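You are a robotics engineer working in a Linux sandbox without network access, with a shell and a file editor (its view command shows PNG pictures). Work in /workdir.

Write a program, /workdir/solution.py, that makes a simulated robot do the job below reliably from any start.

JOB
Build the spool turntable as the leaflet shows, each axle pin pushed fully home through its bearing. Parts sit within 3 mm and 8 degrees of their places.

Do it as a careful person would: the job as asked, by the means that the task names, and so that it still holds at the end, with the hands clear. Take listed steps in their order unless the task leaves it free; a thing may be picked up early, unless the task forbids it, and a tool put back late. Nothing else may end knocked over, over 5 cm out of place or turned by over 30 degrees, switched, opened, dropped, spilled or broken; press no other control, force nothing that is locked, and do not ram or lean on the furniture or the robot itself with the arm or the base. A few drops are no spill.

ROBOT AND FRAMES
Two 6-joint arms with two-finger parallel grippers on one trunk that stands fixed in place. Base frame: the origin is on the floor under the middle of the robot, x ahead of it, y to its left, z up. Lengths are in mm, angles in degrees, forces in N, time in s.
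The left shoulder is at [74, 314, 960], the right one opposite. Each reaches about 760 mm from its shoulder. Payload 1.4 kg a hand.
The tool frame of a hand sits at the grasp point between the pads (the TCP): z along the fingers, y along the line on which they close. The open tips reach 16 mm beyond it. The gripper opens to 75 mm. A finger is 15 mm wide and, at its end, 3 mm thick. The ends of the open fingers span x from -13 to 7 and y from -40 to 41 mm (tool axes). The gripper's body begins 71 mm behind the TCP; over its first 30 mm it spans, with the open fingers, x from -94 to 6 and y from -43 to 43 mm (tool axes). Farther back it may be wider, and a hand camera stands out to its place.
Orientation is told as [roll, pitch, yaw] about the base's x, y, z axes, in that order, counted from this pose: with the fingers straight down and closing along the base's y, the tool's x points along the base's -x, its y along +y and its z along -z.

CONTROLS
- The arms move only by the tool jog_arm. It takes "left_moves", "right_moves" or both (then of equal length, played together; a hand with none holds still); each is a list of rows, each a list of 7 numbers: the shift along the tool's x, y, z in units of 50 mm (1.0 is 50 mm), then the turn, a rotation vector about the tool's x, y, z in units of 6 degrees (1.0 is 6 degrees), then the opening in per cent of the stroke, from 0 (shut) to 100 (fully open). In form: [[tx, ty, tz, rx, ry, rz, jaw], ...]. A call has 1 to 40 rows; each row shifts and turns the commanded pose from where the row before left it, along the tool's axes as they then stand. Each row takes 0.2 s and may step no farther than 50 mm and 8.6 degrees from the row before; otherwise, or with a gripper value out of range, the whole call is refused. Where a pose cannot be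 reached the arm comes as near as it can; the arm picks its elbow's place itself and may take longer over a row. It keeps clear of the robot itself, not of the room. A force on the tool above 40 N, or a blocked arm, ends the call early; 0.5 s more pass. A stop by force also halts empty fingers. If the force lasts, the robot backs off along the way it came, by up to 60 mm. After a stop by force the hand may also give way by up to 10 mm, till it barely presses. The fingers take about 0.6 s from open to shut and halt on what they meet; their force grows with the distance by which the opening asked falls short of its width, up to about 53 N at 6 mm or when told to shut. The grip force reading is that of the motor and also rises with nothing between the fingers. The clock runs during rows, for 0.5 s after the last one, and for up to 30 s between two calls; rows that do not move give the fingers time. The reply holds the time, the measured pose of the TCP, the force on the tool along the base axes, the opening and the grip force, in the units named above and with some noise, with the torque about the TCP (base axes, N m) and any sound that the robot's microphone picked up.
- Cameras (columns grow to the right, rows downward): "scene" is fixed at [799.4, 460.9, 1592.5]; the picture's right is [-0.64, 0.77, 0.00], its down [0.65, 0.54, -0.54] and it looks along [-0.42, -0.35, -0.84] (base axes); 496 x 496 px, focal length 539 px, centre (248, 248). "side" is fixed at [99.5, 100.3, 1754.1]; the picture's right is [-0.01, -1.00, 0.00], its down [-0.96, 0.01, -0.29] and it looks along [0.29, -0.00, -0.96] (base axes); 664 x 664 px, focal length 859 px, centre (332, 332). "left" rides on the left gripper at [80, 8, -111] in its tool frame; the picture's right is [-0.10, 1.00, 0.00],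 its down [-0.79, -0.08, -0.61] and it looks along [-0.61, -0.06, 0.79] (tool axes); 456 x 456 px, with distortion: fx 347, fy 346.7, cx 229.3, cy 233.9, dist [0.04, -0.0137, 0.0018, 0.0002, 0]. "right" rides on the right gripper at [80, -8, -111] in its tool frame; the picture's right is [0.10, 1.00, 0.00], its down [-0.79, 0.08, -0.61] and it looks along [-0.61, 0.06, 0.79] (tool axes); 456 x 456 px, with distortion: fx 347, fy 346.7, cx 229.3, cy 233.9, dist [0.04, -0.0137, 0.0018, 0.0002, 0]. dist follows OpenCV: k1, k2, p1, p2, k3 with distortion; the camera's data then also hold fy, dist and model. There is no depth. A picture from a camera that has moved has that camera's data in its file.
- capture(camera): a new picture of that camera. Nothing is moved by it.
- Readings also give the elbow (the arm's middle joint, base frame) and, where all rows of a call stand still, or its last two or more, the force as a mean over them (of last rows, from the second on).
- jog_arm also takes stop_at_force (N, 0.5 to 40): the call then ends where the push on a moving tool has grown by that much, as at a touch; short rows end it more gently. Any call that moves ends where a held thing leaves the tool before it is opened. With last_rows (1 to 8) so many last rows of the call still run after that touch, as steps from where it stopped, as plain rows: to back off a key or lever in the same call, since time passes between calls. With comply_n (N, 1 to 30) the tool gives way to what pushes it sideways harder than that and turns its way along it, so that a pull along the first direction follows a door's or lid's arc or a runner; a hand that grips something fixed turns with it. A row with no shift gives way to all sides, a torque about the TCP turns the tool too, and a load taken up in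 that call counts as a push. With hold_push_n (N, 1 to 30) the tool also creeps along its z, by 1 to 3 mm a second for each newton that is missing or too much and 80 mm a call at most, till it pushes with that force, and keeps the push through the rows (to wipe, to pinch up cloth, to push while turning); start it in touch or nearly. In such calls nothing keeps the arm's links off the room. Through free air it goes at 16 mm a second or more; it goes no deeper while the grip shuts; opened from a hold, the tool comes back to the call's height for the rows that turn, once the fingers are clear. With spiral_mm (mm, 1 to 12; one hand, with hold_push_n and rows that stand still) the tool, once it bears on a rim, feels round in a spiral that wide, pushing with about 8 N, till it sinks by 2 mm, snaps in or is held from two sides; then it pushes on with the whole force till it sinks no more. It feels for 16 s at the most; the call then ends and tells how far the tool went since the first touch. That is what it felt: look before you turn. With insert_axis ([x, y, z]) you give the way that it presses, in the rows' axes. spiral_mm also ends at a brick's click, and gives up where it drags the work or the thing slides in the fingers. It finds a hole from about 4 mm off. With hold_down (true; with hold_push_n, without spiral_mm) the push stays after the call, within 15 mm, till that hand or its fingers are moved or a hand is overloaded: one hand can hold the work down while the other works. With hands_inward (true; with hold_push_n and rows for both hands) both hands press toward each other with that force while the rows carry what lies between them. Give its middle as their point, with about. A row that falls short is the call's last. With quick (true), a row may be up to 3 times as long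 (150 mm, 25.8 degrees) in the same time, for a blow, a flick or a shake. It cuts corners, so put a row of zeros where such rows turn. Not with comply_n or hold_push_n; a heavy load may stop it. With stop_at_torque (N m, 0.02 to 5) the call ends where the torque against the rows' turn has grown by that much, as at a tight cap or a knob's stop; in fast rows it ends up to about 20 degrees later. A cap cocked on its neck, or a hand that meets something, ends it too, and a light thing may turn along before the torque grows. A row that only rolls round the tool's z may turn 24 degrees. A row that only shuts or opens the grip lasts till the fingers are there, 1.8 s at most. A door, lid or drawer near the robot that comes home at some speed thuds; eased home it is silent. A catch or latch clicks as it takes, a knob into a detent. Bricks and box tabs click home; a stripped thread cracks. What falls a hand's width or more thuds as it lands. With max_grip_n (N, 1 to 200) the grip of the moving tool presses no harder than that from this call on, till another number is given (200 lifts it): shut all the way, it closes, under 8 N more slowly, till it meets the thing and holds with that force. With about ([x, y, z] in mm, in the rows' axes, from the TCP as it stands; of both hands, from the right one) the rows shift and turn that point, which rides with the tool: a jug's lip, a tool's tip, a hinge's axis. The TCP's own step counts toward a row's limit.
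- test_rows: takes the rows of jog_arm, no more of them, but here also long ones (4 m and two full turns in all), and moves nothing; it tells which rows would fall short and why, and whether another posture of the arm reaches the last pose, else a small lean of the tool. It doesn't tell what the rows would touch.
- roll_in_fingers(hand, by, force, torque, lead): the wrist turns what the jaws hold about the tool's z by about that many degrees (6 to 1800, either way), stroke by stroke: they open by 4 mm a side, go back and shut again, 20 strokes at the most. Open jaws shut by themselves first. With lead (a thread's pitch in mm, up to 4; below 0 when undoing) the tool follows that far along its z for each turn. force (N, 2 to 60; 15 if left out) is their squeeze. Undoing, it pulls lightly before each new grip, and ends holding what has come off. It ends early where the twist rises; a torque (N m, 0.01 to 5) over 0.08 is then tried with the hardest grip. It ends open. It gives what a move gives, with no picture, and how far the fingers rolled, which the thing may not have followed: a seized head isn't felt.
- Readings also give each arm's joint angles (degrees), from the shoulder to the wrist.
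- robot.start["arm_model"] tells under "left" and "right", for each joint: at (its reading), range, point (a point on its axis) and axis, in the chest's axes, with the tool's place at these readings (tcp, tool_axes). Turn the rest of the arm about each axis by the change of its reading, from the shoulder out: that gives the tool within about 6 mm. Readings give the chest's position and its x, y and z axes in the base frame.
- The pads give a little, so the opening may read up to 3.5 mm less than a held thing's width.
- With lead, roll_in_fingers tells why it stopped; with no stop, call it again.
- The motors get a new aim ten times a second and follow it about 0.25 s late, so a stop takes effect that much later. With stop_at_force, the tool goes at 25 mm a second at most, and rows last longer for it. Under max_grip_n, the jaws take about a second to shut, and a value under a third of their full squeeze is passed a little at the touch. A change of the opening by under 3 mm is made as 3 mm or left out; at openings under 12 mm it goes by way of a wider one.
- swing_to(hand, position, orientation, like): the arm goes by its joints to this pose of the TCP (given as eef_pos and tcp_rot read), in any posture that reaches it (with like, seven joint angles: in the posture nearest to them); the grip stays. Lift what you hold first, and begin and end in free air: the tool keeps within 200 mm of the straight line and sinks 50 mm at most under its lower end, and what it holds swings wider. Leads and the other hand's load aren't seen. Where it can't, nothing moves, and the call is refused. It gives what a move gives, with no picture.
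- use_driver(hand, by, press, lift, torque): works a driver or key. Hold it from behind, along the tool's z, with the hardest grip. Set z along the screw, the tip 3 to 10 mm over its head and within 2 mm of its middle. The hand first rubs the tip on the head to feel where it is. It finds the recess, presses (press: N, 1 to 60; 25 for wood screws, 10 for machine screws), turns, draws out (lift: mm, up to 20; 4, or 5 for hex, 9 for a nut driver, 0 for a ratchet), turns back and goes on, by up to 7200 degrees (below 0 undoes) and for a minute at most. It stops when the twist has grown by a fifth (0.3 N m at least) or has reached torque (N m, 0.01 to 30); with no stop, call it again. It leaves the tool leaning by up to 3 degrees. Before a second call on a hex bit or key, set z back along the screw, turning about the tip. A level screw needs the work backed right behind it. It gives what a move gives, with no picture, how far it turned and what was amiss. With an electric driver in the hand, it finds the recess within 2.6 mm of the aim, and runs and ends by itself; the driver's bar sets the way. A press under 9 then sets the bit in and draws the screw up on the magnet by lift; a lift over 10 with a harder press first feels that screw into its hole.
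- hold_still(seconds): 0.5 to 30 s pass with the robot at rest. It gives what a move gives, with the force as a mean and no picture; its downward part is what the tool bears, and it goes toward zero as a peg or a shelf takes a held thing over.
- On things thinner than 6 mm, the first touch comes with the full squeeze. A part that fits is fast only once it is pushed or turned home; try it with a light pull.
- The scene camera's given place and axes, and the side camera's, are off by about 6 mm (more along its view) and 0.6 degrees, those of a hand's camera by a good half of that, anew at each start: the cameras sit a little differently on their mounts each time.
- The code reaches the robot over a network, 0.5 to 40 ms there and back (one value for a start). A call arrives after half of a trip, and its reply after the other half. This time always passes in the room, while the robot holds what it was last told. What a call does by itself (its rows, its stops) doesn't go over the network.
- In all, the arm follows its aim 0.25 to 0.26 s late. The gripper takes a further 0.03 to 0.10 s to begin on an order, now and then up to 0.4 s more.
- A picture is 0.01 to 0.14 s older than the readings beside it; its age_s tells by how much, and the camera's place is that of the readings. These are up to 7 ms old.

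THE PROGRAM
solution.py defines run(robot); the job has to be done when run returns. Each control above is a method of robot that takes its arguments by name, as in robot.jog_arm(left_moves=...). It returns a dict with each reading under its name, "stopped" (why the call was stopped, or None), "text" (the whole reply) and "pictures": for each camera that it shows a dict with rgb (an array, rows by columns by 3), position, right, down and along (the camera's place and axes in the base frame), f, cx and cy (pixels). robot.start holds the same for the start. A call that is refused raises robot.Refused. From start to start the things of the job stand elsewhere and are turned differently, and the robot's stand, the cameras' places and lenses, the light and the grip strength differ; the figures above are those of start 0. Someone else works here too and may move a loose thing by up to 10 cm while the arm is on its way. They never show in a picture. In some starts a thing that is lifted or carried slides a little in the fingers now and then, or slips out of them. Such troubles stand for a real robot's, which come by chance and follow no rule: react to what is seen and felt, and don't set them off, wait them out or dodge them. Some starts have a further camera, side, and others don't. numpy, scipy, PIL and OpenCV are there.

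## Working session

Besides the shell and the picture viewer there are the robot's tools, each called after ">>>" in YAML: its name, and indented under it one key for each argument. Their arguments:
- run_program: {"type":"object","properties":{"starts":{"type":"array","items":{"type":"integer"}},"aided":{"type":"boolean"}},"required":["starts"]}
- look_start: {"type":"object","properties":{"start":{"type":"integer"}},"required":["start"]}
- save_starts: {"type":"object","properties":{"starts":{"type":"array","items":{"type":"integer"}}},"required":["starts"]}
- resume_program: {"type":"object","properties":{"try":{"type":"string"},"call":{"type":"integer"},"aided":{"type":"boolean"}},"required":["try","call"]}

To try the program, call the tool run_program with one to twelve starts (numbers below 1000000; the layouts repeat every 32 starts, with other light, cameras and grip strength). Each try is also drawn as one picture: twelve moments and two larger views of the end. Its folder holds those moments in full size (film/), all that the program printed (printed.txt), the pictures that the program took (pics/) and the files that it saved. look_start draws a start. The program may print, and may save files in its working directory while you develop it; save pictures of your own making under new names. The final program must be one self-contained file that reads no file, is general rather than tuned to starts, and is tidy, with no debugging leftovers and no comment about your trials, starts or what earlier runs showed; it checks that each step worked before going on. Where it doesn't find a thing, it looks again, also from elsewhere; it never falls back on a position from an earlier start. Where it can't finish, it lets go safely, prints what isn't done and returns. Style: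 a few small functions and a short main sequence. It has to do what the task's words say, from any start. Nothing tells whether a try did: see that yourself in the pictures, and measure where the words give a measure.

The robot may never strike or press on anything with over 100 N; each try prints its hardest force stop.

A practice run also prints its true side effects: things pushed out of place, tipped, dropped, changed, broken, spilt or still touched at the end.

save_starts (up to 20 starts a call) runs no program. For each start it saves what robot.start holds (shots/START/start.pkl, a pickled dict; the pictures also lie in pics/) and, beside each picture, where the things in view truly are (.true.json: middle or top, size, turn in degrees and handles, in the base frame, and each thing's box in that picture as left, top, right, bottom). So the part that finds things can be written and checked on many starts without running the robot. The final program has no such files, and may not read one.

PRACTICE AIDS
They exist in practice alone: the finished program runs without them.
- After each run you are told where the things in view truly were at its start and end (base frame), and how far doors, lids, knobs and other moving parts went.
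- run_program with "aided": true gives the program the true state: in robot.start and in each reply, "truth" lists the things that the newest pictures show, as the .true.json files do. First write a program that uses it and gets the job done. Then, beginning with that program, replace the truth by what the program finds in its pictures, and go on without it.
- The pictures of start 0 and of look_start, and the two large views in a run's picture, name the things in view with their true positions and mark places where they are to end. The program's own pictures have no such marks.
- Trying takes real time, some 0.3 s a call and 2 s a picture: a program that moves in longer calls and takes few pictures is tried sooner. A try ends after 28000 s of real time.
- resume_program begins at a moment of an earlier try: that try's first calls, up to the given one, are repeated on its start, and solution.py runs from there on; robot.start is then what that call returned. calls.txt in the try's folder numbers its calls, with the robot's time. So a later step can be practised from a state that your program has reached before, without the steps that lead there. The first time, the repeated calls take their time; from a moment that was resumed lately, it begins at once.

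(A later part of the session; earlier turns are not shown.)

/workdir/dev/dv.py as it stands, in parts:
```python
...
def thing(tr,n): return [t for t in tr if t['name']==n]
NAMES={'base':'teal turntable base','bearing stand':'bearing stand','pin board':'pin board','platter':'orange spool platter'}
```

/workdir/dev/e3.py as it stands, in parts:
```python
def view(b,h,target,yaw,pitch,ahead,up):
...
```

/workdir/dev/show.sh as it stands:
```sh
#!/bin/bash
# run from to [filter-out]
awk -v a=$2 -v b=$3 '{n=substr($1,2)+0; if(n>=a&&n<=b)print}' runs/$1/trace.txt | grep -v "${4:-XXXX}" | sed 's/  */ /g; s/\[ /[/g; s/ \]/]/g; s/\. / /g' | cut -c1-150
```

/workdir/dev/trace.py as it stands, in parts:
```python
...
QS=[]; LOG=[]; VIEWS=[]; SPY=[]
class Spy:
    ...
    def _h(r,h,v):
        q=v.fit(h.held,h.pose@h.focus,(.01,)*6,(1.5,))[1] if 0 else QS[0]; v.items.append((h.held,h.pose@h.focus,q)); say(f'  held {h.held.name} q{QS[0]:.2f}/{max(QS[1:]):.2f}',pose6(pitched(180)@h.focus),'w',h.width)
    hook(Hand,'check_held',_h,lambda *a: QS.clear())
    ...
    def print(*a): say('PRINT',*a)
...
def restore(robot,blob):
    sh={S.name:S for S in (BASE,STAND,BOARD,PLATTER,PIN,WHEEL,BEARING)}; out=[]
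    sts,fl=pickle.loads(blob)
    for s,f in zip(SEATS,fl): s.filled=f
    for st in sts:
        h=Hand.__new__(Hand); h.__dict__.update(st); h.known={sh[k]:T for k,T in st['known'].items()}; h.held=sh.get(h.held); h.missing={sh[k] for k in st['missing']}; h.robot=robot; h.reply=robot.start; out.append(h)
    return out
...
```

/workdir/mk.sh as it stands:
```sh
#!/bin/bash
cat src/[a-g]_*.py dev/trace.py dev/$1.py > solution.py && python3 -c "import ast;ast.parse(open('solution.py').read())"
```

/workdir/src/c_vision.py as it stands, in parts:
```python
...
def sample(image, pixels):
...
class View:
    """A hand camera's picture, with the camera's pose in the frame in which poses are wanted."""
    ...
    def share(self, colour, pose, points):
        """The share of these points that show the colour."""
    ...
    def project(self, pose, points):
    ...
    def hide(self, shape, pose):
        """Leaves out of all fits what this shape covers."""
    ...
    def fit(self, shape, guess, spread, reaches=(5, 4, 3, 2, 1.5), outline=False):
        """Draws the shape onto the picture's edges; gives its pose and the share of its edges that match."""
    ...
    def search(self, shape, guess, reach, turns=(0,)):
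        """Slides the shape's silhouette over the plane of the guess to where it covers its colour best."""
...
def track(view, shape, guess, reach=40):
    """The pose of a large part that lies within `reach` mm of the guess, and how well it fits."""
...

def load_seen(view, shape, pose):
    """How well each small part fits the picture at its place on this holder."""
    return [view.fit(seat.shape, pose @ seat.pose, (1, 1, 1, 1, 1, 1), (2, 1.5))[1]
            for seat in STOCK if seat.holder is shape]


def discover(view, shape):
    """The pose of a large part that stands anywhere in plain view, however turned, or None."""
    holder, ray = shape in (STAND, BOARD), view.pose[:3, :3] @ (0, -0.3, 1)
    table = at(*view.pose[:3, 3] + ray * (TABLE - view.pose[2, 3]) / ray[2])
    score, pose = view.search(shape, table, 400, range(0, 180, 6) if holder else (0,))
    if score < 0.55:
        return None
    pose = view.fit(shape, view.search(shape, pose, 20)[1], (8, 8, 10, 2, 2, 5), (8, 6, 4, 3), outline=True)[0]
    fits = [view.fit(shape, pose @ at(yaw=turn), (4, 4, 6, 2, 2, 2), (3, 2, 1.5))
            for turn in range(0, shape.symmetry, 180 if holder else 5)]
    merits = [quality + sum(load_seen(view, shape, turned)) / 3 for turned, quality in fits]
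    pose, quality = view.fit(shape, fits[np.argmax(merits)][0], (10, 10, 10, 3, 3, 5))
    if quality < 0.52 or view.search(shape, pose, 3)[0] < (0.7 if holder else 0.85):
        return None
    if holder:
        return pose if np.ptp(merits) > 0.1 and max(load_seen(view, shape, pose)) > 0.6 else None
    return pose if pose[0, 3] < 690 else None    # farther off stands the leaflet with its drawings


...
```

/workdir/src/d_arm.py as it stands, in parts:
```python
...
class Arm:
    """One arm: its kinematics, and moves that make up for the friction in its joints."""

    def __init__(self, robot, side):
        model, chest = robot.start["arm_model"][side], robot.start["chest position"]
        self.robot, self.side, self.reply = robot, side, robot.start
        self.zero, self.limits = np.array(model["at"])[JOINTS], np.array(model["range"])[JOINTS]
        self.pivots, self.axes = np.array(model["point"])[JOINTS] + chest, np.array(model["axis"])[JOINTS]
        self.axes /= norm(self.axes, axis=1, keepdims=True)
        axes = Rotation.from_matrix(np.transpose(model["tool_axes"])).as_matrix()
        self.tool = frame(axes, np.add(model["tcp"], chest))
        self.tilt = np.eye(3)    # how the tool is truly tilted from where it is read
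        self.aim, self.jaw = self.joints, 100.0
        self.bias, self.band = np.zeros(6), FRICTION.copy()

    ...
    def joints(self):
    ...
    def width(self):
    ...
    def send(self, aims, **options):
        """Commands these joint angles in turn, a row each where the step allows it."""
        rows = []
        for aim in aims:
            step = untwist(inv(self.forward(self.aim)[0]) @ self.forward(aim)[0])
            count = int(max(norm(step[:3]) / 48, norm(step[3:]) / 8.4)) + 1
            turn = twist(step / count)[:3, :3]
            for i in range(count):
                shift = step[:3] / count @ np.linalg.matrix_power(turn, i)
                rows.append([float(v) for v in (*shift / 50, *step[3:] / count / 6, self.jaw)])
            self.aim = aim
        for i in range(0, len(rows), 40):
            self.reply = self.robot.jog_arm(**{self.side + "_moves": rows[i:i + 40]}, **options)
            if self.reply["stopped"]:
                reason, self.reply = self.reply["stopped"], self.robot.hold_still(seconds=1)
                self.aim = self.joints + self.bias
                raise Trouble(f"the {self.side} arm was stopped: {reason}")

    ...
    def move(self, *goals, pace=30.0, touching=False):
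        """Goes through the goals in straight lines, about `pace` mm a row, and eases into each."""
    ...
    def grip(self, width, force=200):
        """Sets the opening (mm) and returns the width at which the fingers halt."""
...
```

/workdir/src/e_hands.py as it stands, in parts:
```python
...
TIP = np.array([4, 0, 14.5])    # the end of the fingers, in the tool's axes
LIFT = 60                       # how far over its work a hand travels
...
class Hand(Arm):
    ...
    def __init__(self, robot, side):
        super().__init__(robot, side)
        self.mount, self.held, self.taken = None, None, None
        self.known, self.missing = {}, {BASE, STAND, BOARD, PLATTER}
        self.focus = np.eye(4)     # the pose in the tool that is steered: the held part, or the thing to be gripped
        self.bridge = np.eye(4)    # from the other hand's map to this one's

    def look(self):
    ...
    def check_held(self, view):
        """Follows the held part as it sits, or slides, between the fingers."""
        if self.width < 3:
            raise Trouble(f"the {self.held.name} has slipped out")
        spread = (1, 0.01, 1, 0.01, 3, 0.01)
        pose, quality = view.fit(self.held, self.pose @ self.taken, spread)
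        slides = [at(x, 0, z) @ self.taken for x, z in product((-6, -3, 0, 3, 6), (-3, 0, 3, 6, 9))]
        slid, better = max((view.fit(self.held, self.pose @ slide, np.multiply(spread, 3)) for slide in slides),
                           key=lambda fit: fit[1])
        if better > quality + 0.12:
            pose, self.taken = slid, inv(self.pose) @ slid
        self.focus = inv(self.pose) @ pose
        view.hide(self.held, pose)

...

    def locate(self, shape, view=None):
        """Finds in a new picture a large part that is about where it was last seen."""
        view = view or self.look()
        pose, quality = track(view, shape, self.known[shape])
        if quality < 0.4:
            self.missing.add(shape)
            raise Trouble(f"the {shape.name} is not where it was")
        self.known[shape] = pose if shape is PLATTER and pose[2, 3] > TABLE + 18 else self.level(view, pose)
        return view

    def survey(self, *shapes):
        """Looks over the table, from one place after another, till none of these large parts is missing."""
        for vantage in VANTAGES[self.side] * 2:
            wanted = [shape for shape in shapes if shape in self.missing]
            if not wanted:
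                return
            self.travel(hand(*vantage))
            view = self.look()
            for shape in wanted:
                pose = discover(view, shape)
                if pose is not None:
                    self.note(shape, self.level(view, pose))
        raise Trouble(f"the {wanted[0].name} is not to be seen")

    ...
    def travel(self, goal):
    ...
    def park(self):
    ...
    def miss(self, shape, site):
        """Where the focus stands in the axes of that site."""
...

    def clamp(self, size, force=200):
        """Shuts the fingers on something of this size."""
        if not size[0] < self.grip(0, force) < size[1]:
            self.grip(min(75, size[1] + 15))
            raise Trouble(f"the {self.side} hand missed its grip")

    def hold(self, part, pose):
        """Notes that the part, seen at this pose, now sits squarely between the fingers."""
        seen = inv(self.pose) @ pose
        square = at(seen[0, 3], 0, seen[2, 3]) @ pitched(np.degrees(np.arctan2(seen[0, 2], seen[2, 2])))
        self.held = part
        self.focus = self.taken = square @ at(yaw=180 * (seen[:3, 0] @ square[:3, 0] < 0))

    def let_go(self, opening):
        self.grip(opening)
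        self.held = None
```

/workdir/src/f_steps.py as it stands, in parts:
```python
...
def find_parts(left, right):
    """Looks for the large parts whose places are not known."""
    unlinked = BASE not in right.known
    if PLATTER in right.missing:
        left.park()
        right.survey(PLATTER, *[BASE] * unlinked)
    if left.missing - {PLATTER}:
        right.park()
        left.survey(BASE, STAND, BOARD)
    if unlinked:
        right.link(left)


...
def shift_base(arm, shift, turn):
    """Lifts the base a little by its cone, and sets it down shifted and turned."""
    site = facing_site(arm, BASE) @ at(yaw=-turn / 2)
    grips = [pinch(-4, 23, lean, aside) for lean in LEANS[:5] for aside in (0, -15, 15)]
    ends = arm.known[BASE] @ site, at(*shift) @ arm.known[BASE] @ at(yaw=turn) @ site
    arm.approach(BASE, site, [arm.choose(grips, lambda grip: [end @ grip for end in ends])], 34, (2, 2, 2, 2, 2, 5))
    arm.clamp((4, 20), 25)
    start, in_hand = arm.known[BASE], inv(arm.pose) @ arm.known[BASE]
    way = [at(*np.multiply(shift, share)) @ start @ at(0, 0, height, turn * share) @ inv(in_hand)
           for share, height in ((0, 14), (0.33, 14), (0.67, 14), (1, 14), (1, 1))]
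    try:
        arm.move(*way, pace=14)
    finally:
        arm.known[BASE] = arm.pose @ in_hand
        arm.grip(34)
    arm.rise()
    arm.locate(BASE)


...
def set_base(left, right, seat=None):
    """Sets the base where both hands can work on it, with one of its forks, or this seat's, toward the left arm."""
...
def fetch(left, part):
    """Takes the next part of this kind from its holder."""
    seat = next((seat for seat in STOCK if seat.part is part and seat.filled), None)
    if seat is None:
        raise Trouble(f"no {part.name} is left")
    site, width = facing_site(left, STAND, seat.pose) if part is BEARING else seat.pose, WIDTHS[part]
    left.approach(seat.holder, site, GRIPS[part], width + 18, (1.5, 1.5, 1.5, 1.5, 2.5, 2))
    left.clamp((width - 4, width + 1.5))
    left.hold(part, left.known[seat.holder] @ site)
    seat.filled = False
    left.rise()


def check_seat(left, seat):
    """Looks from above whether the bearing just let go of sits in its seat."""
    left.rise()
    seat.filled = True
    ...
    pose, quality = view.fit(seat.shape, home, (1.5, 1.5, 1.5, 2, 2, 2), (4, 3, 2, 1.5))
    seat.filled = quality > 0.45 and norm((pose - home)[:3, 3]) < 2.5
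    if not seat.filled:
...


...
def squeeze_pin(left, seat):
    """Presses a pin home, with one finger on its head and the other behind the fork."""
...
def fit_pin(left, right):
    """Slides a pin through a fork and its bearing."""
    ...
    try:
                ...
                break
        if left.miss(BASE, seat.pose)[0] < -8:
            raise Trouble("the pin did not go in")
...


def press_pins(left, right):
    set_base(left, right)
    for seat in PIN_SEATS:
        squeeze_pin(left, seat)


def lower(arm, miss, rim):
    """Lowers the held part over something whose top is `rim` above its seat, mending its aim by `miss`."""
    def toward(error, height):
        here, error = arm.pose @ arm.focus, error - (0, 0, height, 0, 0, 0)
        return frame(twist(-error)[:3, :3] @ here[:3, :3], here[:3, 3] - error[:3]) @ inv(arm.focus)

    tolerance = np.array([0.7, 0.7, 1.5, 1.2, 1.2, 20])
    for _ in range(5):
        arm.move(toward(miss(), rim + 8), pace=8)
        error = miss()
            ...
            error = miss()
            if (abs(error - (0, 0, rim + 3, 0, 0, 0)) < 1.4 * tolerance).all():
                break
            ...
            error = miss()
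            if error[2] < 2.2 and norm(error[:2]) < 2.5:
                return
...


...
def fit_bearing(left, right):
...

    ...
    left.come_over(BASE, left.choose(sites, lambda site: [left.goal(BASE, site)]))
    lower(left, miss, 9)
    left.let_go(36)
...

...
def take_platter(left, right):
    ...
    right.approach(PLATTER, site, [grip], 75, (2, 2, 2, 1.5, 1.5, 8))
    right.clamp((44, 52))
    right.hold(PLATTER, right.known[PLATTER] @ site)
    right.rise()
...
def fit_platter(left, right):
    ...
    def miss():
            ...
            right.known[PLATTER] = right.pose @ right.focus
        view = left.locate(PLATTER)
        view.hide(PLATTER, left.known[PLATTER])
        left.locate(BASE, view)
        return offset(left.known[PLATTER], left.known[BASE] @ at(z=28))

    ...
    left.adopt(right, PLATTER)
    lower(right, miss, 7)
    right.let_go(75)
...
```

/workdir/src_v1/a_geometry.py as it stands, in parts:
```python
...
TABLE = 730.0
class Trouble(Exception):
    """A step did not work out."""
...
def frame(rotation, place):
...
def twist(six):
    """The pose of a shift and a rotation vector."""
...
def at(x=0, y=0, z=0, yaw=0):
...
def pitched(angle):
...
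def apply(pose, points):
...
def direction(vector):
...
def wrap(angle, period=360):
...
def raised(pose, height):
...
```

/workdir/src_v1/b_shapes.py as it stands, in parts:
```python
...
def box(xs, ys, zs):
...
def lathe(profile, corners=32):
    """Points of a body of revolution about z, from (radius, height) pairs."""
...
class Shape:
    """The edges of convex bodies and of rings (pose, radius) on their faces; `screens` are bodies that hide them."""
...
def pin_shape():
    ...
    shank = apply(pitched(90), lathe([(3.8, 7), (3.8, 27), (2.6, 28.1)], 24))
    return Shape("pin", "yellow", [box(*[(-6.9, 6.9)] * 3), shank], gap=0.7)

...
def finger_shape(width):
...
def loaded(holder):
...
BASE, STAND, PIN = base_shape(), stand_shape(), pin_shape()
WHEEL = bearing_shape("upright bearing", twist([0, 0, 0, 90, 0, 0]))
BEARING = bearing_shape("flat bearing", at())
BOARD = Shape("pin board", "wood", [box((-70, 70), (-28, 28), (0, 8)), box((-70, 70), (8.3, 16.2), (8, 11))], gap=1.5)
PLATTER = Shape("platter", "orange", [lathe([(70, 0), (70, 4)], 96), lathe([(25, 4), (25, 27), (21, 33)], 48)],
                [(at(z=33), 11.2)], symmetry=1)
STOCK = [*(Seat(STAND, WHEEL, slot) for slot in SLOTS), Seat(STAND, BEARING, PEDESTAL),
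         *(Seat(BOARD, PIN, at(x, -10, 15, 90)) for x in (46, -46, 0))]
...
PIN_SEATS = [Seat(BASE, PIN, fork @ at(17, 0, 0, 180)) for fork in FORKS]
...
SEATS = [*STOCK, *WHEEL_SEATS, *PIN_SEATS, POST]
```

View /tmp/a.png

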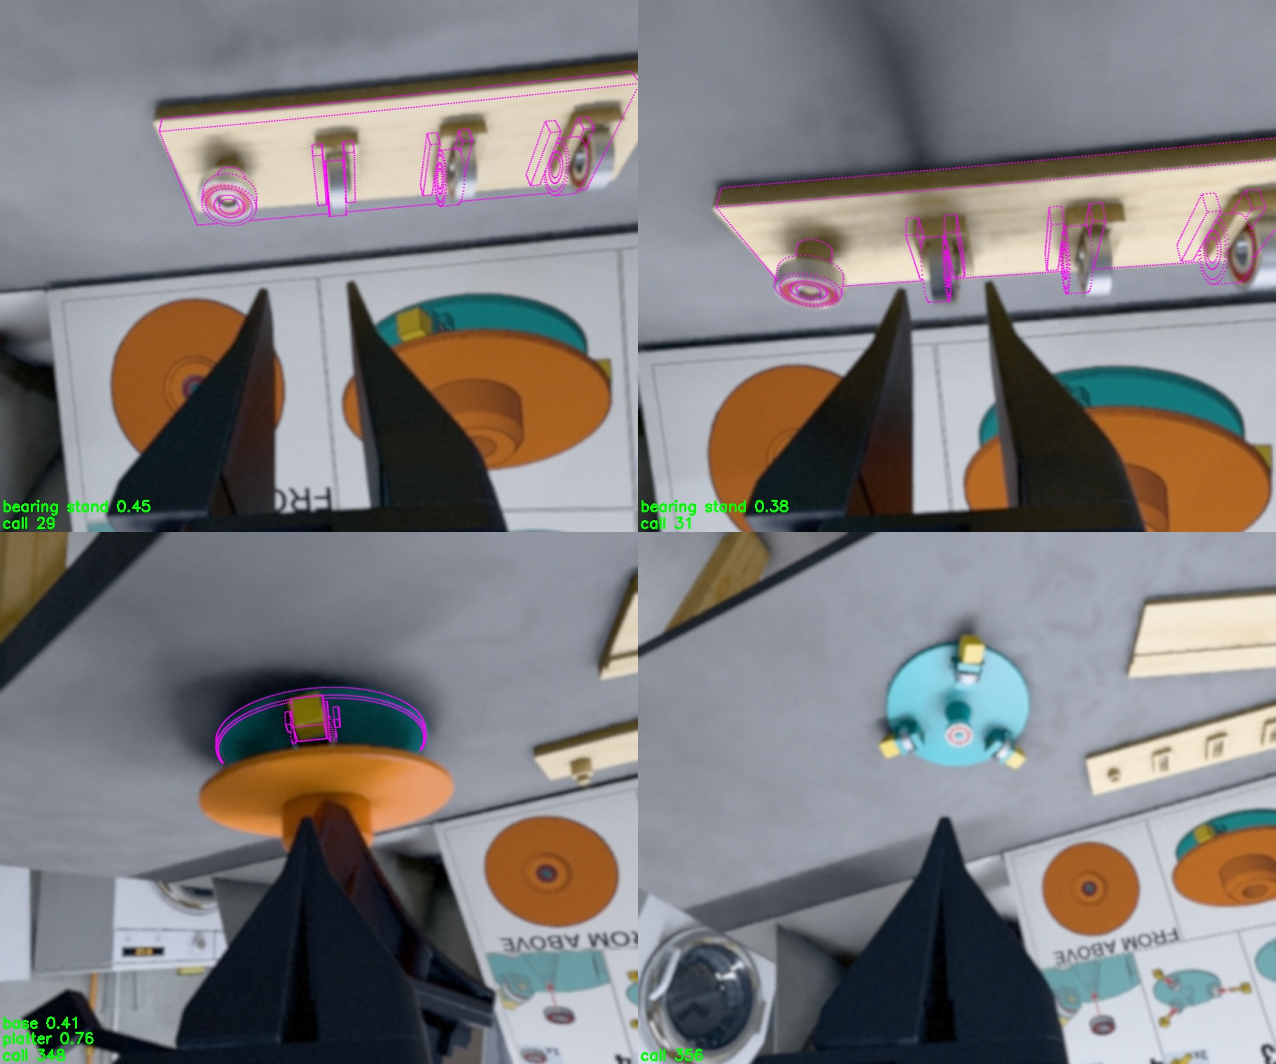

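```bash
cd /workdir
cat > dev/ds.py <<'E'
# builds a data set of tracked views from aided runs
import sys; sys.path.insert(0,'dev')
exec(open('dev/dv.py').read())
SH={S.name:S for S in (BASE,STAND,BOARD,PLATTER,PIN,WHEEL,BEARING)}
def flags(truth,shape,T):
    t=thing(truth,NAMES[shape.name])
    if not t: return None
    t=t[0]; yaw=t['yaw']-(150 if shape is BASE else 0)
    if shape is BASE: yaw+=120*round(wrap(direction(T[:3,0])-yaw)/120)
    P=at(t['centre'][0],t['centre'][1],730,yaw)
    small=[np.array(x['centre']) for x in truth if 'skate' in x['name'] or 'axle' in x['name']]
    return [bool(s.holder is shape and any(norm(c-apply(P@s.pose,(10.5,0,0) if s.part is PIN else (0,0,0)))<6 for c in small)) for s in SEATS]
def build(run):
    L=pickle.load(open(run+'/log.pkl','rb')); F=pickle.load(open(run+'/fits.pkl','rb'))
    st=pickle.load(open(sorted(glob.glob(run+'/state_*.pkl'),key=lambda f:int(f.split('_')[-1][:-4]))[-1],'rb'))[0]
    out=[]
    for n,vp,tool,w,items in F:
        side,p=list(L[n][1]['pictures'].items())[0]
        mount=st[side=='right']['mount']
        held=[(a,T) for a,T,q in items[:1] if a in('pin','upright bearing','flat bearing')]
        big=[(a,T,q) for a,T,q in items if a in NAMES]
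        out.append(dict(run=run,n=n,side=side,pic=p,tool=tool,mount=mount,w=w,held=held,big=[(a,T,q,flags(L[n][1]['truth'],SH[a],T)) for a,T,q in big],truth=L[n][1]['truth']))
    return out
def mkview(d):
    v=View(d['pic'],d['tool']@d['mount']); v.free[365:]=0; v.hide(finger_shape(round(d['w'])),d['tool'])
    for a,T in d['held']: v.hide(SH[a],T)
    return v
def setflags(f):
    for s,x in zip(SEATS,f): s.filled=x
if __name__=='__main__':
    for run in glob.glob(f'runs/{sys.argv[1]}_start*'): pickle.dump(build(run),open(f'/tmp/ds_{run[5:]}.pkl','wb'))
E
python3 dev/ds.py 018 && cat > dev/t2.py <<'E'
# robustness of track against wrong guesses
import sys; sys.path.insert(0,'dev')
__name__='x'; exec(open('dev/ds.py').read())
cv2.setNumThreads(1)
if len(sys.argv)>2: exec(open(sys.argv[2]).read())
import multiprocessing as mp
def one(f):
    rng=np.random.default_rng(1); res=[]
    for d in pickle.load(open(f,'rb'))[::int(sys.argv[1])]:
        if len(d['big'])!=1 or d['big'][0][3] is None or (d['tool'][2,3]>900): continue
        a,T,q,fl=d['big'][0]; setflags(fl); v=mkview(d)
        c=d['tool'][:3,3]
        g=at(*rng.normal(0,(10,10,6)))@at(*c)@twist([0,0,0,*rng.normal(0,(1.3,1.3,2))])@at(*-c)@T
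        t=time.time(); P,Q=track(v,SH[a],g); t=time.time()-t
        # error at the tool
        e=norm(apply(P@inv(T),c)-c) if a!='platter' else norm((P-T)[:3,3])
        res.append((d['run'][5:],d['n'],a,q,Q,e,t))
    return res
with mp.get_context('fork').Pool(2) as pool: R=sum(pool.map(one,sorted(glob.glob('/tmp/ds_*.pkl'))),[])
for a in NAMES:
    r=[x for x in R if x[2]==a]
    print(a,len(r),'bad',sum(x[5]>1.5 and x[4]<x[3]+.02 for x in r),'better',sum(x[5]>1.5 and x[4]>=x[3]+.02 for x in r),'time %.2f'%np.mean([x[6] for x in r]))
print(*[f'{x[0][4:]}:{x[1]} {x[2][:5]} {x[3]:.2f}>{x[4]:.2f} e{x[5]:.0f};' for x in R if x[5]>1.5][:24])
E
export OMP_NUM_THREADS=1 OPENBLAS_NUM_THREADS=1; sed -i 's/^__name__=.x.; exec(open(.dev\/ds.py.).read())/exec(open("dev\/ds.py").read().split("if __name__")[0])/' dev/t2.py; time python3 dev/t2.py 2
```

```text
base 222 bad 12 better 0 time 0.56
bearing stand 36 bad 2 better 0 time 0.34
pin board 29 bad 1 better 0 time 0.21
platter 11 bad 0 better 0 time 0.19
start1:131 base 0.75>0.34 e17; start2:161 pin b 0.76>0.67 e7; start2:207 base 0.64>0.33 e7; start3:132 base 0.68>0.36 e52; start3:283 base 0.67>0.31 e16; start4:31 beari 0.38>0.39 e3; start4:144 base 0.63>0.35 e64; start4:246 base 0.59>0.59 e2; start4:268 base 0.64>0.28 e17; start4:303 beari 0.59>0.43 e10; start6:121 base 0.77>0.40 e58; start6:263 base 0.71>0.34 e16; start7:134 base 0.78>0.26 e31; start7:271 base 0.68>0.33 e9; start7:280 base 0.67>0.28 e10;
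real	1m17.367s
user	2m29.043s
sys	0m2.741s
```

```bash
cd /workdir && cat > /tmp/tr1.py <<'E'
def track(view, shape, guess, reach=40):
    """The pose of a large part that lies within `reach` mm of the guess, and how well it fits."""
    turn = 5 if shape.symmetry > 1 else 0.01

    def best(starts):
        return max((view.fit(loaded(shape), pose, (10, 10, 5, 1.5, 1.5, turn), (7, 5, 4, 3, 2, 1.5)) for pose in starts),
                   key=lambda fit: fit[1])

    roughs = [view.search(shape, raised(guess, rise), reach)[1] for rise in (0, -7, 7, -14, 14)]
    pose, quality = best([guess] + [view.fit(shape, rough, (10, 10, 4, 1.5, 1.5, turn), (14, 10, 7, 5, 3), outline=True)[0]
                                    for rough in roughs])
    for _ in range(3):
        ray = 0.05 * (pose - view.pose)[:3, 3]
        others = [at(yaw=-6), at(yaw=6)] if shape is BASE else [at(3), at(-3), at(0, 4), at(0, -4)]
        other, merit = best([at(*ray) @ pose, at(*-ray) @ pose] + [pose @ other for other in others])
        if merit < quality + 0.02:
            break
        pose, quality = other, merit
    return pose, quality
E
export OMP_NUM_THREADS=1 OPENBLAS_NUM_THREADS=1; time python3 dev/t2.py 2 /tmp/tr1.py
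```

```text
base 222 bad 1 better 0 time 1.13
bearing stand 36 bad 0 better 1 time 0.62
pin board 29 bad 0 better 0 time 0.39
platter 11 bad 0 better 0 time 0.38
start4:31 beari 0.38>0.61 e9; start4:246 base 0.59>0.59 e2;
real	2m31.845s
user	4m51.855s
sys	0m4.012s
```

```bash
cd /workdir && python3 - <<'E'
p='src/c_vision.py'; s=open(p).read()
a=s.index('def track('); b=s.index('def load_seen')
s=s[:a]+open('/tmp/tr1.py').read()+'\n\n'+s[b:]
open(p,'w').write(s)
E
cat > dev/t3.py <<'E'
import sys; sys.path.insert(0,'dev')
exec(open("dev/ds.py").read().split("if __name__")[0])
for d in pickle.load(open('/tmp/ds_018_start4.pkl','rb')):
    if 350<d['n']<380:
        view=mkview(d); shape=BASE; ray=view.pose[:3, :3] @ (0, -0.3, 1)
        table = at(*view.pose[:3, 3] + ray * (TABLE - view.pose[2, 3]) / ray[2])
        score, pose = view.search(shape, table, 400)
        pose = view.fit(shape, view.search(shape, pose, 20)[1], (8, 8, 10, 2, 2, 5), (8, 6, 4, 3), outline=True)[0]
        fits = [view.fit(shape, pose @ at(yaw=turn), (4, 4, 6, 2, 2, 2), (3, 2, 1.5)) for turn in range(0,120,5)]
        pose, quality = view.fit(shape, max(fits,key=lambda f:f[1])[0], (10, 10, 10, 3, 3, 5))
        print(d['n'],round(score,2),round(quality,2),round(view.search(shape, pose, 3)[0],2),pose[:3,3],round(direction(pose[:3,0])%120),thing(d['truth'],NAMES['base'])[:1] and thing(d['truth'],NAMES['base'])[0]['centre'])
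E
python3 dev/t3.py; grep -h "discover base" runs/018_start[12367]/trace.txt | head -12 | cut -c1-60
```

```text
354 0.74 0.62 0.74 [473.52   2.71 728.44] 26 [482.0, 5.0, 748.0]
356 0.72 0.62 0.75 [476.3  -10.8  732.74] 26 [482.0, 5.0, 748.0]
358 0.54 0.63 0.57 [477.51   5.82 729.55] 27 [482.0, 5.0, 748.0]
360 0.74 0.62 0.73 [470.14  -6.31 726.56] 26 [482.0, 5.0, 748.0]
362 0.06 0.4 0.07 [772.59 322.29 727.41] 92 [482.0, 5.0, 748.0]
364 0.12 0.66 0.16 [483.05  -7.83 733.98] 29 [482.0, 5.0, 748.0]
366 0.74 0.61 0.74 [474.32   3.95 726.93] 27 [482.0, 5.0, 748.0]
368 0.72 0.64 0.75 [476.46 -10.18 732.58] 27 [482.0, 5.0, 748.0]
370 0.55 0.63 0.58 [477.08   4.92 729.35] 27 [482.0, 5.0, 748.0]
372 0.74 0.61 0.73 [470.59  -6.83 726.68] 26 [482.0, 5.0, 748.0]
374 0.06 0.43 0.09 [769.56 322.02 725.29] 111 [482.0, 5.0, 748.0]
376 0.09 0.69 0.13 [483.41  -8.44 732.38] 29 [482.0, 5.0, 748.0]
379 0.74 0.62 0.74 [473.69   3.23 726.7 ] 26 [482.0, 5.0, 748.0]
[3]   discover base [490.1 -59.7 727.7   0.1   0.3  -8.6]
[6]   discover base None
[8]   discover base [485.3 -55.1 729.1   0.5  -0.5  -8.6]
[3]   discover base [445.7  39.2 727.4   0.5   0.3  40.8]
[6]   discover base [445.1  40.2 729.3   0.2   0.2  40.6]
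[3]   discover base None
[5]   discover base None
[7]   discover base [373.9  45.9 732.1   0.3  -0.8 101.3]
[10]   discover base [360.2  50.7 719.    2.1  -2.1  99.2]
[3]   discover base None
[5]   discover base [512.4  -3.  735.8   0.9   0.5 -10.2]
[8]   discover base [518.1 -32.6 738.5  -2.3   0.5 105.6]
```

```bash
cd /workdir && cat > dev/t4.py <<'E'
import sys; sys.path.insert(0,'dev')
exec(open("dev/ds.py").read().split("if __name__")[0])
def pin(h,c=0):
    shank = apply(pitched(90), lathe([(3.8, 7), (3.8, 27), (2.6, 28.1)], 24))
    return Shape("pin", "yellow", [box(*[(-h, h)] * 3), shank], gap=0.7)
P={h:pin(h) for h in (6.9,6.8,6.7)}
for f in sorted(glob.glob('/tmp/ds_018*')):
    D=pickle.load(open(f,'rb'))
    for d0,d1,d2 in zip(D,D[1:],D[2:]):
        if d1['held'] and not d0['held'] and d0['big'] and d0['big'][0][0] in('pin board','bearing stand') and d2['held']:
            part=SH[d1['held'][0][0]]; hold=SH[d0['big'][0][0]]
            if part is WHEEL: continue
            seen=min((inv(d0['tool'])@d0['big'][0][1]@s.pose for s in STOCK if s.holder is hold),key=lambda T:norm(T[:3,3]-TIP))
            if part is BEARING: seen=frame((inv(d1['tool'])@d1['held'][0][1])[:3,:3],seen[:3,3])
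            square = at(seen[0, 3], 0, seen[2, 3]) @ pitched(np.degrees(np.arctan2(seen[0, 2], seen[2, 2])))
            taken=square @ at(yaw=180 * (seen[:3, 0] @ square[:3, 0] < 0))
            u=(taken-d1['mount'])[:3,3]*(1,0,1); u/=norm(u); w=np.array([u[2],0,-u[0]])
            o=[]
            for S in (P.values() if part is PIN else [part]):
                for d in (d1,d2):
                    dd=dict(d,held=[]); v=mkview(dd)
                    T,q=v.fit(S,d['tool']@taken,(1,.01,1,.01,3,.01)); e=(inv(d['tool'])@T-taken)[:3,3]
                    o.append(f'{e@u:4.1f},{e@w:4.1f} q{q:.2f}')
            print(f[-10:-4],d1['n'],part.name[:4],' | '.join(o))
E
python3 dev/t4.py
```

```text
Traceback (most recent call last):
  File "/workdir/dev/t4.py", line 13, in <module>
    seen=min((inv(d0['tool'])@d0['big'][0][1]@s.pose for s in STOCK if s.holder is hold),key=lambda T:norm(T[:3,3]-TIP))
  File "/workdir/dev/t4.py", line 13, in <lambda>
    seen=min((inv(d0['tool'])@d0['big'][0][1]@s.pose for s in STOCK if s.holder is hold),key=lambda T:norm(T[:3,3]-TIP))
                                                                                                                   ^^^
NameError: name 'TIP' is not defined
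```

```bash
cd /workdir && sed -i 's/\[a-d\]_/[a-f]_/' dev/dv.py && python3 dev/t4.py
```

```text
start1 104 pin -0.2, 0.3 q0.82 |  0.2,-0.2 q0.68 | -0.3, 0.2 q0.77 |  0.0,-0.1 q0.85 | -0.2, 0.0 q0.84 | -0.2,-0.1 q0.91
start1 145 pin  0.3,-0.1 q0.80 |  0.2,-0.2 q0.70 |  0.1,-0.2 q0.88 |  0.0,-0.2 q0.82 | -0.2,-0.1 q0.92 | -0.2,-0.2 q0.89
start1 188 pin  0.3,-0.3 q0.79 |  0.2,-0.3 q0.61 |  0.1,-0.2 q0.90 |  0.0,-0.3 q0.81 | -0.2,-0.2 q0.90 | -0.2,-0.2 q0.88
start1 255 flat  0.2,-0.2 q0.60 |  0.1,-0.2 q0.62
start2 82 pin  0.3,-0.1 q0.82 |  0.0,-0.2 q0.76 |  0.2,-0.0 q0.78 | -0.0,-0.0 q0.87 | -0.2,-0.0 q0.75 | -0.2, 0.0 q0.91
start2 127 pin  0.3,-0.4 q0.85 |  0.2,-0.4 q0.91 |  0.1,-0.3 q0.84 | -0.0,-0.4 q0.99 | -0.2,-0.3 q0.81 | -0.3,-0.3 q1.00
start2 165 pin  0.3,-0.3 q0.91 |  0.1,-0.4 q0.81 |  0.0,-0.3 q0.93 | -0.1,-0.3 q0.94 | -0.3,-0.3 q0.88 | -0.4,-0.3 q0.97
start2 234 flat  0.3,-0.1 q0.54 |  0.3,-0.1 q0.53
start3 114 pin  0.3,-0.3 q0.80 |  0.3,-0.5 q0.77 |  0.2,-0.3 q0.94 |  0.2,-0.4 q0.89 | -0.1,-0.2 q0.91 |  0.1,-0.4 q0.92
start3 174 pin  0.3,-0.2 q0.81 |  0.3,-0.3 q0.82 |  0.2,-0.2 q0.93 |  0.2,-0.3 q0.94 |  0.1,-0.1 q0.92 | -0.0,-0.2 q0.94
start3 214 pin  0.2,-0.4 q0.81 |  0.2,-0.5 q0.78 |  0.1,-0.3 q0.92 |  0.1,-0.4 q0.88 | -0.1,-0.3 q0.88 | -0.0,-0.3 q0.84
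start3 283 flat -0.0,-0.3 q0.60 | -0.1,-0.3 q0.61
start4 142 pin  0.3,-0.3 q0.74 |  0.1,-0.5 q0.57 |  0.1,-0.3 q0.76 | -0.0,-0.4 q0.65 | -0.1,-0.2 q0.70 | -0.2,-0.3 q0.70
start4 189 pin  0.3,-0.3 q0.74 |  0.0,-0.5 q0.57 |  0.2,-0.2 q0.87 | -0.1,-0.4 q0.65 |  0.1,-0.2 q0.88 | -0.2,-0.3 q0.77
start4 237 pin  0.3,-0.3 q0.69 |  0.1,-0.5 q0.48 |  0.2,-0.2 q0.81 | -0.1,-0.3 q0.66 |  0.1,-0.2 q0.81 | -0.1,-0.3 q0.70
start4 307 flat  0.1,-0.3 q0.63 |  0.1,-0.3 q0.65
start6 119 pin  0.1,-0.1 q0.75 |  0.2,-0.1 q0.75 |  0.1,-0.1 q0.87 |  0.1,-0.1 q0.81 | -0.0,-0.1 q0.88 | -0.1,-0.1 q0.84
start6 160 pin  0.2,-0.4 q0.85 |  0.2,-0.2 q0.81 |  0.1,-0.3 q0.94 |  0.1,-0.2 q0.85 | -0.1,-0.2 q0.89 | -0.1,-0.2 q0.83
start6 198 pin  0.2,-0.2 q0.94 |  0.2,-0.3 q0.76 | -0.0,-0.2 q0.95 |  0.1,-0.3 q0.81 | -0.3,-0.2 q0.92 | -0.2,-0.3 q0.83
start6 262 flat  0.1,-0.1 q0.61 |  0.1,-0.1 q0.58
start7 147 pin  0.1,-0.3 q0.56 | -0.0,-0.5 q0.50 | -0.0,-0.2 q0.69 | -0.2,-0.4 q0.58 | -0.2,-0.2 q0.80 | -0.2,-0.2 q0.61
start7 191 pin  0.0,-0.7 q0.61 |  0.1,-0.7 q0.67 | -0.0,-0.6 q0.78 | -0.1,-0.7 q0.79 | -0.2,-0.5 q0.86 | -0.3,-0.6 q0.81
start7 233 pin  0.1,-0.4 q0.54 |  0.0,-0.5 q0.63 | -0.1,-0.3 q0.68 | -0.1,-0.4 q0.66 | -0.3,-0.2 q0.76 | -0.1,-0.3 q0.65
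start7 294 flat  0.0,-0.4 q0.55 | -0.0,-0.4 q0.56
```

```bash
cd /workdir && python3 - <<'E'
import re,glob,numpy as np
for f in sorted(glob.glob('runs/018_start*/trace.txt')):
    on=False; out=[]; last=None
    for l in open(f):
        if '== ' in l: on='fit_pin' in l; st=False
        if not on: continue
        v=lambda s:np.array(s.split(),float)
        if 'track base' in l: mv=v(re.search(r'moved \[(.*)\]',l).group(1))
        if 'steered' in l and prevmiss: out.append('\n   S(%.1f %.1f)'%tuple(v(re.search(r'steered \[(.*?)\]',l).group(1))[1:3])); st=True; n0=l.split()[0]
        prevmiss=' miss ' in l
        if ' miss ' in l and st and l.split()[0]!=n0:
            n0=l.split()[0]; m=v(re.search(r'miss \[(.*?)\]',l).group(1)); out.append('%s %.0f(%.1f %.1f) drag%.0f'%(n0,*m[:3],np.hypot(*mv[:2])))
        if 'letgo' in l or 'PRINT' in l: st=False
    print(f[5:15],*out)
E
```

```text
018_start1 
   S(0.0 0.1) [112] -13(-0.2 -0.2) drag1 [114] -0(0.2 0.2) drag0 
   S(0.4 0.0) [155] -14(0.9 -0.1) drag1 [157] -1(0.3 0.2) drag1 
   S(0.6 0.4) [197] -14(0.2 0.0) drag2 [199] -1(0.2 0.5) drag2
018_start2 
   S(0.4 -0.2) [93] -14(-0.5 -0.4) drag2 [95] -3(-0.0 -0.9) drag1 
   S(0.1 0.1) [135] -14(0.2 0.3) drag1 [137] 2(0.0 -2.1) drag1 
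   S(-0.4 0.0) [180] -12(-0.6 -0.1) drag1 [182] -2(0.1 -0.6) drag1
018_start3 
   S(0.1 0.4) [120] -16(0.2 -0.5) drag3 [122] -16(-0.1 -0.6) drag15 [124] -9(0.0 -0.8) drag9 
   S(0.7 0.3) [141] -16(-1.0 -0.1) drag2 [143] -4(-0.1 -0.7) drag3 [145] -2(-0.1 -0.8) drag1 
   S(0.3 0.2) [180] -7(-0.1 -2.7) drag0 [182] -6(-0.0 -2.4) drag5 [184] -4(-1.2 -1.0) drag4 
   S(0.1 0.6) [220] -15(-0.2 -0.2) drag3 [222] -4(-0.3 -0.5) drag1 [224] -1(-0.3 -0.6) drag1
018_start4 
   S(-0.3 -0.5) [159] -14(-0.0 0.2) drag1 [161] -3(0.1 -0.0) drag3 
   S(-0.2 -0.1) [207] -5(0.3 -4.2) drag2 [209] 1(-2.7 -2.3) drag2 
   S(0.3 -0.1) [248] -13(0.6 0.3) drag2 [250] -1(0.3 0.3) drag1
018_start6 
   S(-0.4 -0.2) [127] -14(-0.2 0.4) drag1 [129] -2(0.1 0.9) drag3 
   S(0.2 0.3) [168] -14(0.1 0.0) drag0 [170] -2(-0.1 -0.1) drag1 
   S(-0.1 0.3) [207] -12(-0.2 -0.5) drag1 [209] -1(0.3 0.2) drag1
018_start7 
   S(-0.4 -0.4) [160] -13(-0.5 -0.2) drag0 [162] -1(0.2 0.0) drag1 
   S(-0.4 -0.5) [200] -12(0.3 -0.1) drag0 [202] 0(0.1 -0.2) drag0 
   S(-0.4 0.7) [239] -13(-0.5 0.1) drag1 [241] -3(0.2 -0.4) drag1
```

```bash
cd /workdir && sed -i 's/box(\*\[(-6.9, 6.9)\] \* 3)/box(*[(-6.75, 6.75)] * 3)/' src/b_shapes.py && cat > dev/t5.py <<'E'
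import sys; sys.path.insert(0,'dev')
exec(open("dev/ds.py").read().split("if __name__")[0])
import collections
R=collections.defaultdict(list)
for f in sorted(glob.glob('/tmp/ds_018*')):
    for d in pickle.load(open(f,'rb')):
        if len(d['big'])!=1 or d['held'] or d['big'][0][3] is None or d['big'][0][2]<.5: continue
        a,T,q,fl=d['big'][0]; v=mkview(d); far=d['tool'][2,3]>900
        for s,x in zip(SEATS,fl):
            if s.holder is not SH[a]: continue
            px=v.project(T@s.pose,s.part.hulls[0])
            if sample(v.free,px[None]).mean()<.95: continue
            P,Q=v.fit(s.shape,T@s.pose,(1.5,1.5,1.5,2,2,2),(4,3,2,1.5))
            y=v.share('yellow',T@s.pose,box(*[(-3,0,3)]*3)) if s.part is PIN else 0
            R[a,s.part.name,far,x].append((Q,y,norm((P-T@s.pose)[:3,3])))
for k in sorted(R):
    r=np.array(R[k]); print(k,len(r),'q',np.percentile(r[:,0],[0,5,50,95,100]),'yellow' if r[:,1].any() else '',np.percentile(r[:,1],[0,5,50,95,100]) if r[:,1].any() else '')
E
python3 dev/t5.py
```

```text
('base', 'flat bearing', np.False_, False) 145 q [0.06 0.1  0.15 0.19 0.21]  
('base', 'flat bearing', np.False_, True) 8 q [0.57 0.62 0.94 0.96 0.96]  
('base', 'flat bearing', np.True_, False) 5 q [0.15 0.15 0.19 0.23 0.23]  
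('base', 'pin', np.False_, False) 149 q [0.11 0.18 0.29 0.46 0.61] yellow [0.   0.   0.   0.85 0.95]
('base', 'pin', np.False_, True) 236 q [0.11 0.33 0.61 0.88 0.95] yellow [0.   0.   0.96 1.   1.  ]
('base', 'pin', np.True_, False) 13 q [0.24 0.25 0.33 0.5  0.54]  
('base', 'upright bearing', np.False_, False) 56 q [0.16 0.2  0.35 0.45 0.49]  
('base', 'upright bearing', np.False_, True) 379 q [0.47 0.56 0.74 0.96 1.  ]  
('base', 'upright bearing', np.True_, False) 13 q [0.45 0.49 0.59 0.66 0.66]  
('bearing stand', 'flat bearing', np.False_, True) 46 q [0.7  0.73 0.87 0.94 0.95]  
('bearing stand', 'flat bearing', np.True_, True) 1 q [0.59 0.59 0.59 0.59 0.59]  
('bearing stand', 'upright bearing', np.False_, False) 71 q [0.13 0.17 0.26 0.66 0.71]  
('bearing stand', 'upright bearing', np.False_, True) 98 q [0.46 0.56 0.73 0.95 0.97]  
('bearing stand', 'upright bearing', np.True_, True) 2 q [0.65 0.65 0.65 0.65 0.65]  
('pin board', 'pin', np.False_, False) 46 q [0.12 0.13 0.16 0.24 0.28]  
('pin board', 'pin', np.False_, True) 96 q [0.7  0.77 0.86 0.93 0.94] yellow [0.67 1.   1.   1.   1.  ]
```

```bash
cd /workdir && python3 - <<'E'
def sub(p,*pairs):
    s=open(p).read()
    for a,b in pairs:
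        assert s.count(a)==1,(p,a,s.count(a))
        s=s.replace(a,b)
    open(p,'w').write(s)
open('dev/sub.py','w').write('''def sub(p,*pairs):
    s=open(p).read()
    for a,b in pairs:
        assert s.count(a)==1,(p,a,s.count(a))
        s=s.replace(a,b)
    open(p,'w').write(s)
def between(p,a,b,new):
    s=open(p).read(); i=s.index(a); j=s.index(b,i) if b else len(s)
    open(p,'w').write(s[:i]+new+s[j:])
''')
exec(open('dev/sub.py').read())
sub('src/c_vision.py',("(0.7 if holder else 0.85)","(0.85 if loaded(shape).bare and not holder else 0.68)"))
sub('src/c_vision.py',("(0.85 if loaded(shape).bare and not holder else 0.68)","(0.85 if shape is PLATTER else 0.68)"))
sub('src/d_arm.py',("self.robot, self.side, self.reply = robot, side, robot.start","self.robot, self.side, Arm.reply = robot, side, robot.start"),
 ("self.reply = self.robot.jog_arm","Arm.reply = self.robot.jog_arm"),("reason, self.reply =","reason, Arm.reply ="),
 ('''    """One arm: its kinematics, and moves that make up for the friction in its joints."""
''','''    """One arm: its kinematics, and moves that make up for the friction in its joints."""

    reply = None    # the newest readings, of both arms
'''))
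between('src/e_hands.py','        spread = (1, 0.01','        self.focus = inv(self.pose) @ pose','''        spread = (1, 0.01, 1, 0.01, 3, 0.01)
        pose, quality = view.fit(self.held, self.pose @ self.taken, spread)
        if self.pose[2, 3] > TABLE + 75:
            down = -self.pose[2, :3] * (1, 0, 1)
            slides = [at(*down * drop) @ self.taken @ pitched(turn) for drop in range(-6, 10, 3) for turn in (-14, 0, 14)]
            slid, merit = max((view.fit(self.held, self.pose @ slide, spread) for slide in slides), key=lambda fit: fit[1])
            if merit > max(0.5, quality + 0.17):
                pose, self.taken = slid, inv(self.pose) @ slid
''')
sub('src/e_hands.py',('''        self.held = part
''','''        self.held, self.origin = part, self.pose
'''),("self.mount, self.held, self.taken = None, None, None","self.mount = self.held = self.taken = self.origin = None"),
('''        self.held = None
''','''        self.held = None

    def retire(self):
        """Sets down what the hand still holds where it came from, and gets out of the way."""
        if self.held:
            self.travel(raised(self.origin, LIFT))
            self.move(raised(self.origin, 3), pace=8, touching=True)
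            self.let_go(min(75, self.width + 20))
        self.park()
'''))
sub('src/f_steps.py',("quality > 0.45 and","quality > 0.62 and"),
('''    left.clamp((width - 4, width + 1.5))
    left.hold(part, left.known[seat.holder] @ site)
    seat.filled = False
''','''    seat.filled = left.grip(0) > 3
    left.check_grip(width - 4, width + 1.5)
    left.hold(part, left.known[seat.holder] @ site)
    seat.filled = False
'''),
("    arm.clamp((4, 20), 25)\n","    arm.grip(0, 25)\n    arm.check_grip(4, 20)\n"),
("    right.clamp((44, 52))\n","    right.grip(0)\n    right.check_grip(44, 52)\n"),
("    if quality < 0.4:\n        raise Trouble(\"a pin is not","    if quality < 0.45 or view.share(\"yellow\", pose, box(*[(-3, 0, 3)] * 3)) < 0.6:\n        seat.filled = False\n        raise Trouble(\"a pin is not"),
("[0] < -8:","[0] < -5:"),
('''        view = left.locate(PLATTER)
        view.hide(PLATTER, left.known[PLATTER])
        left.locate(BASE, view)
''','''        view = left.locate(PLATTER)
        view.hide(PLATTER, left.known[PLATTER])
        left.known[BASE] = view.fit(loaded(BASE), left.known[BASE], (2, 2, 0.01, 0.01, 0.01, 1), (7, 5, 4, 3, 2, 1.5))[0]
'''),
("    for _ in range(5):\n        arm.move(toward(miss(), rim + 8), pace=8)","    for doubt in (0, 0, 1.2, -1.2, 2.4, -2.4):\n        arm.move(toward(miss(), rim + 8), pace=8)"),
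("error - (0, 0, height, 0, 0, 0)\n","error - (*(doubt * sight), height, 0, 0, 0)\n"),
("error - (0, 0, rim + 3, 0, 0, 0))","error - (*(doubt * sight), rim + 3, 0, 0, 0))"),
("def lower(arm, miss, rim):","def lower(arm, watcher, miss, rim):"),
("    tolerance = np.array([0.7, 0.7, 1.5, 1.2, 1.2, 20])\n","    tolerance = np.array([0.7, 0.7, 1.5, 1.2, 1.2, 20])\n    sight = (watcher.pose @ watcher.mount)[:2, 2]    # along its view a camera tells places least well\n"),
("lower(left, miss, 9)","lower(left, left, miss, 9)"),("lower(right, miss, 7)","lower(right, left, miss, 7)"),
("if error[2] < 2.2 and","if error[2] < 2.5 and"),
('''def press_pins(left, right):
    set_base(left, right)
    for seat in PIN_SEATS:
        squeeze_pin(left, seat)
''','''def press_pins(left, right):
    while not all(seat.filled for seat in PIN_SEATS):
        fit_pin(left, right)
    set_base(left, right)
    for seat in PIN_SEATS:
        squeeze_pin(left, seat)
'''))
between('src/e_hands.py','    def clamp(','    def hold(','''    def check_grip(self, least, most):
        """Opens the fingers again unless what they have met is of this width."""
        if not least < self.width < most:
            self.grip(min(75, most + 15))
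            raise Trouble(f"the {self.side} hand missed its grip")

''')
sub('src/e_hands.py',("def locate(self, shape, view=None):","def locate(self, shape):"),("view = view or self.look()","view = self.look()"))
sub('src/g_main.py',("    left.park()\n    right.park()\n","    left.retire()\n    right.retire()\n"))
sub('dev/trace.py',("q=v.fit(h.held,h.pose@h.focus,(.01,)*6,(1.5,))[1] if 0 else QS[0]","q=QS[0]"),("max(QS[1:])","max(QS)"),("h.robot=robot; h.reply=robot.start;","h.robot=robot; Arm.reply=robot.start;"))
E
./mk.sh m1
```

```text
(no output)
```

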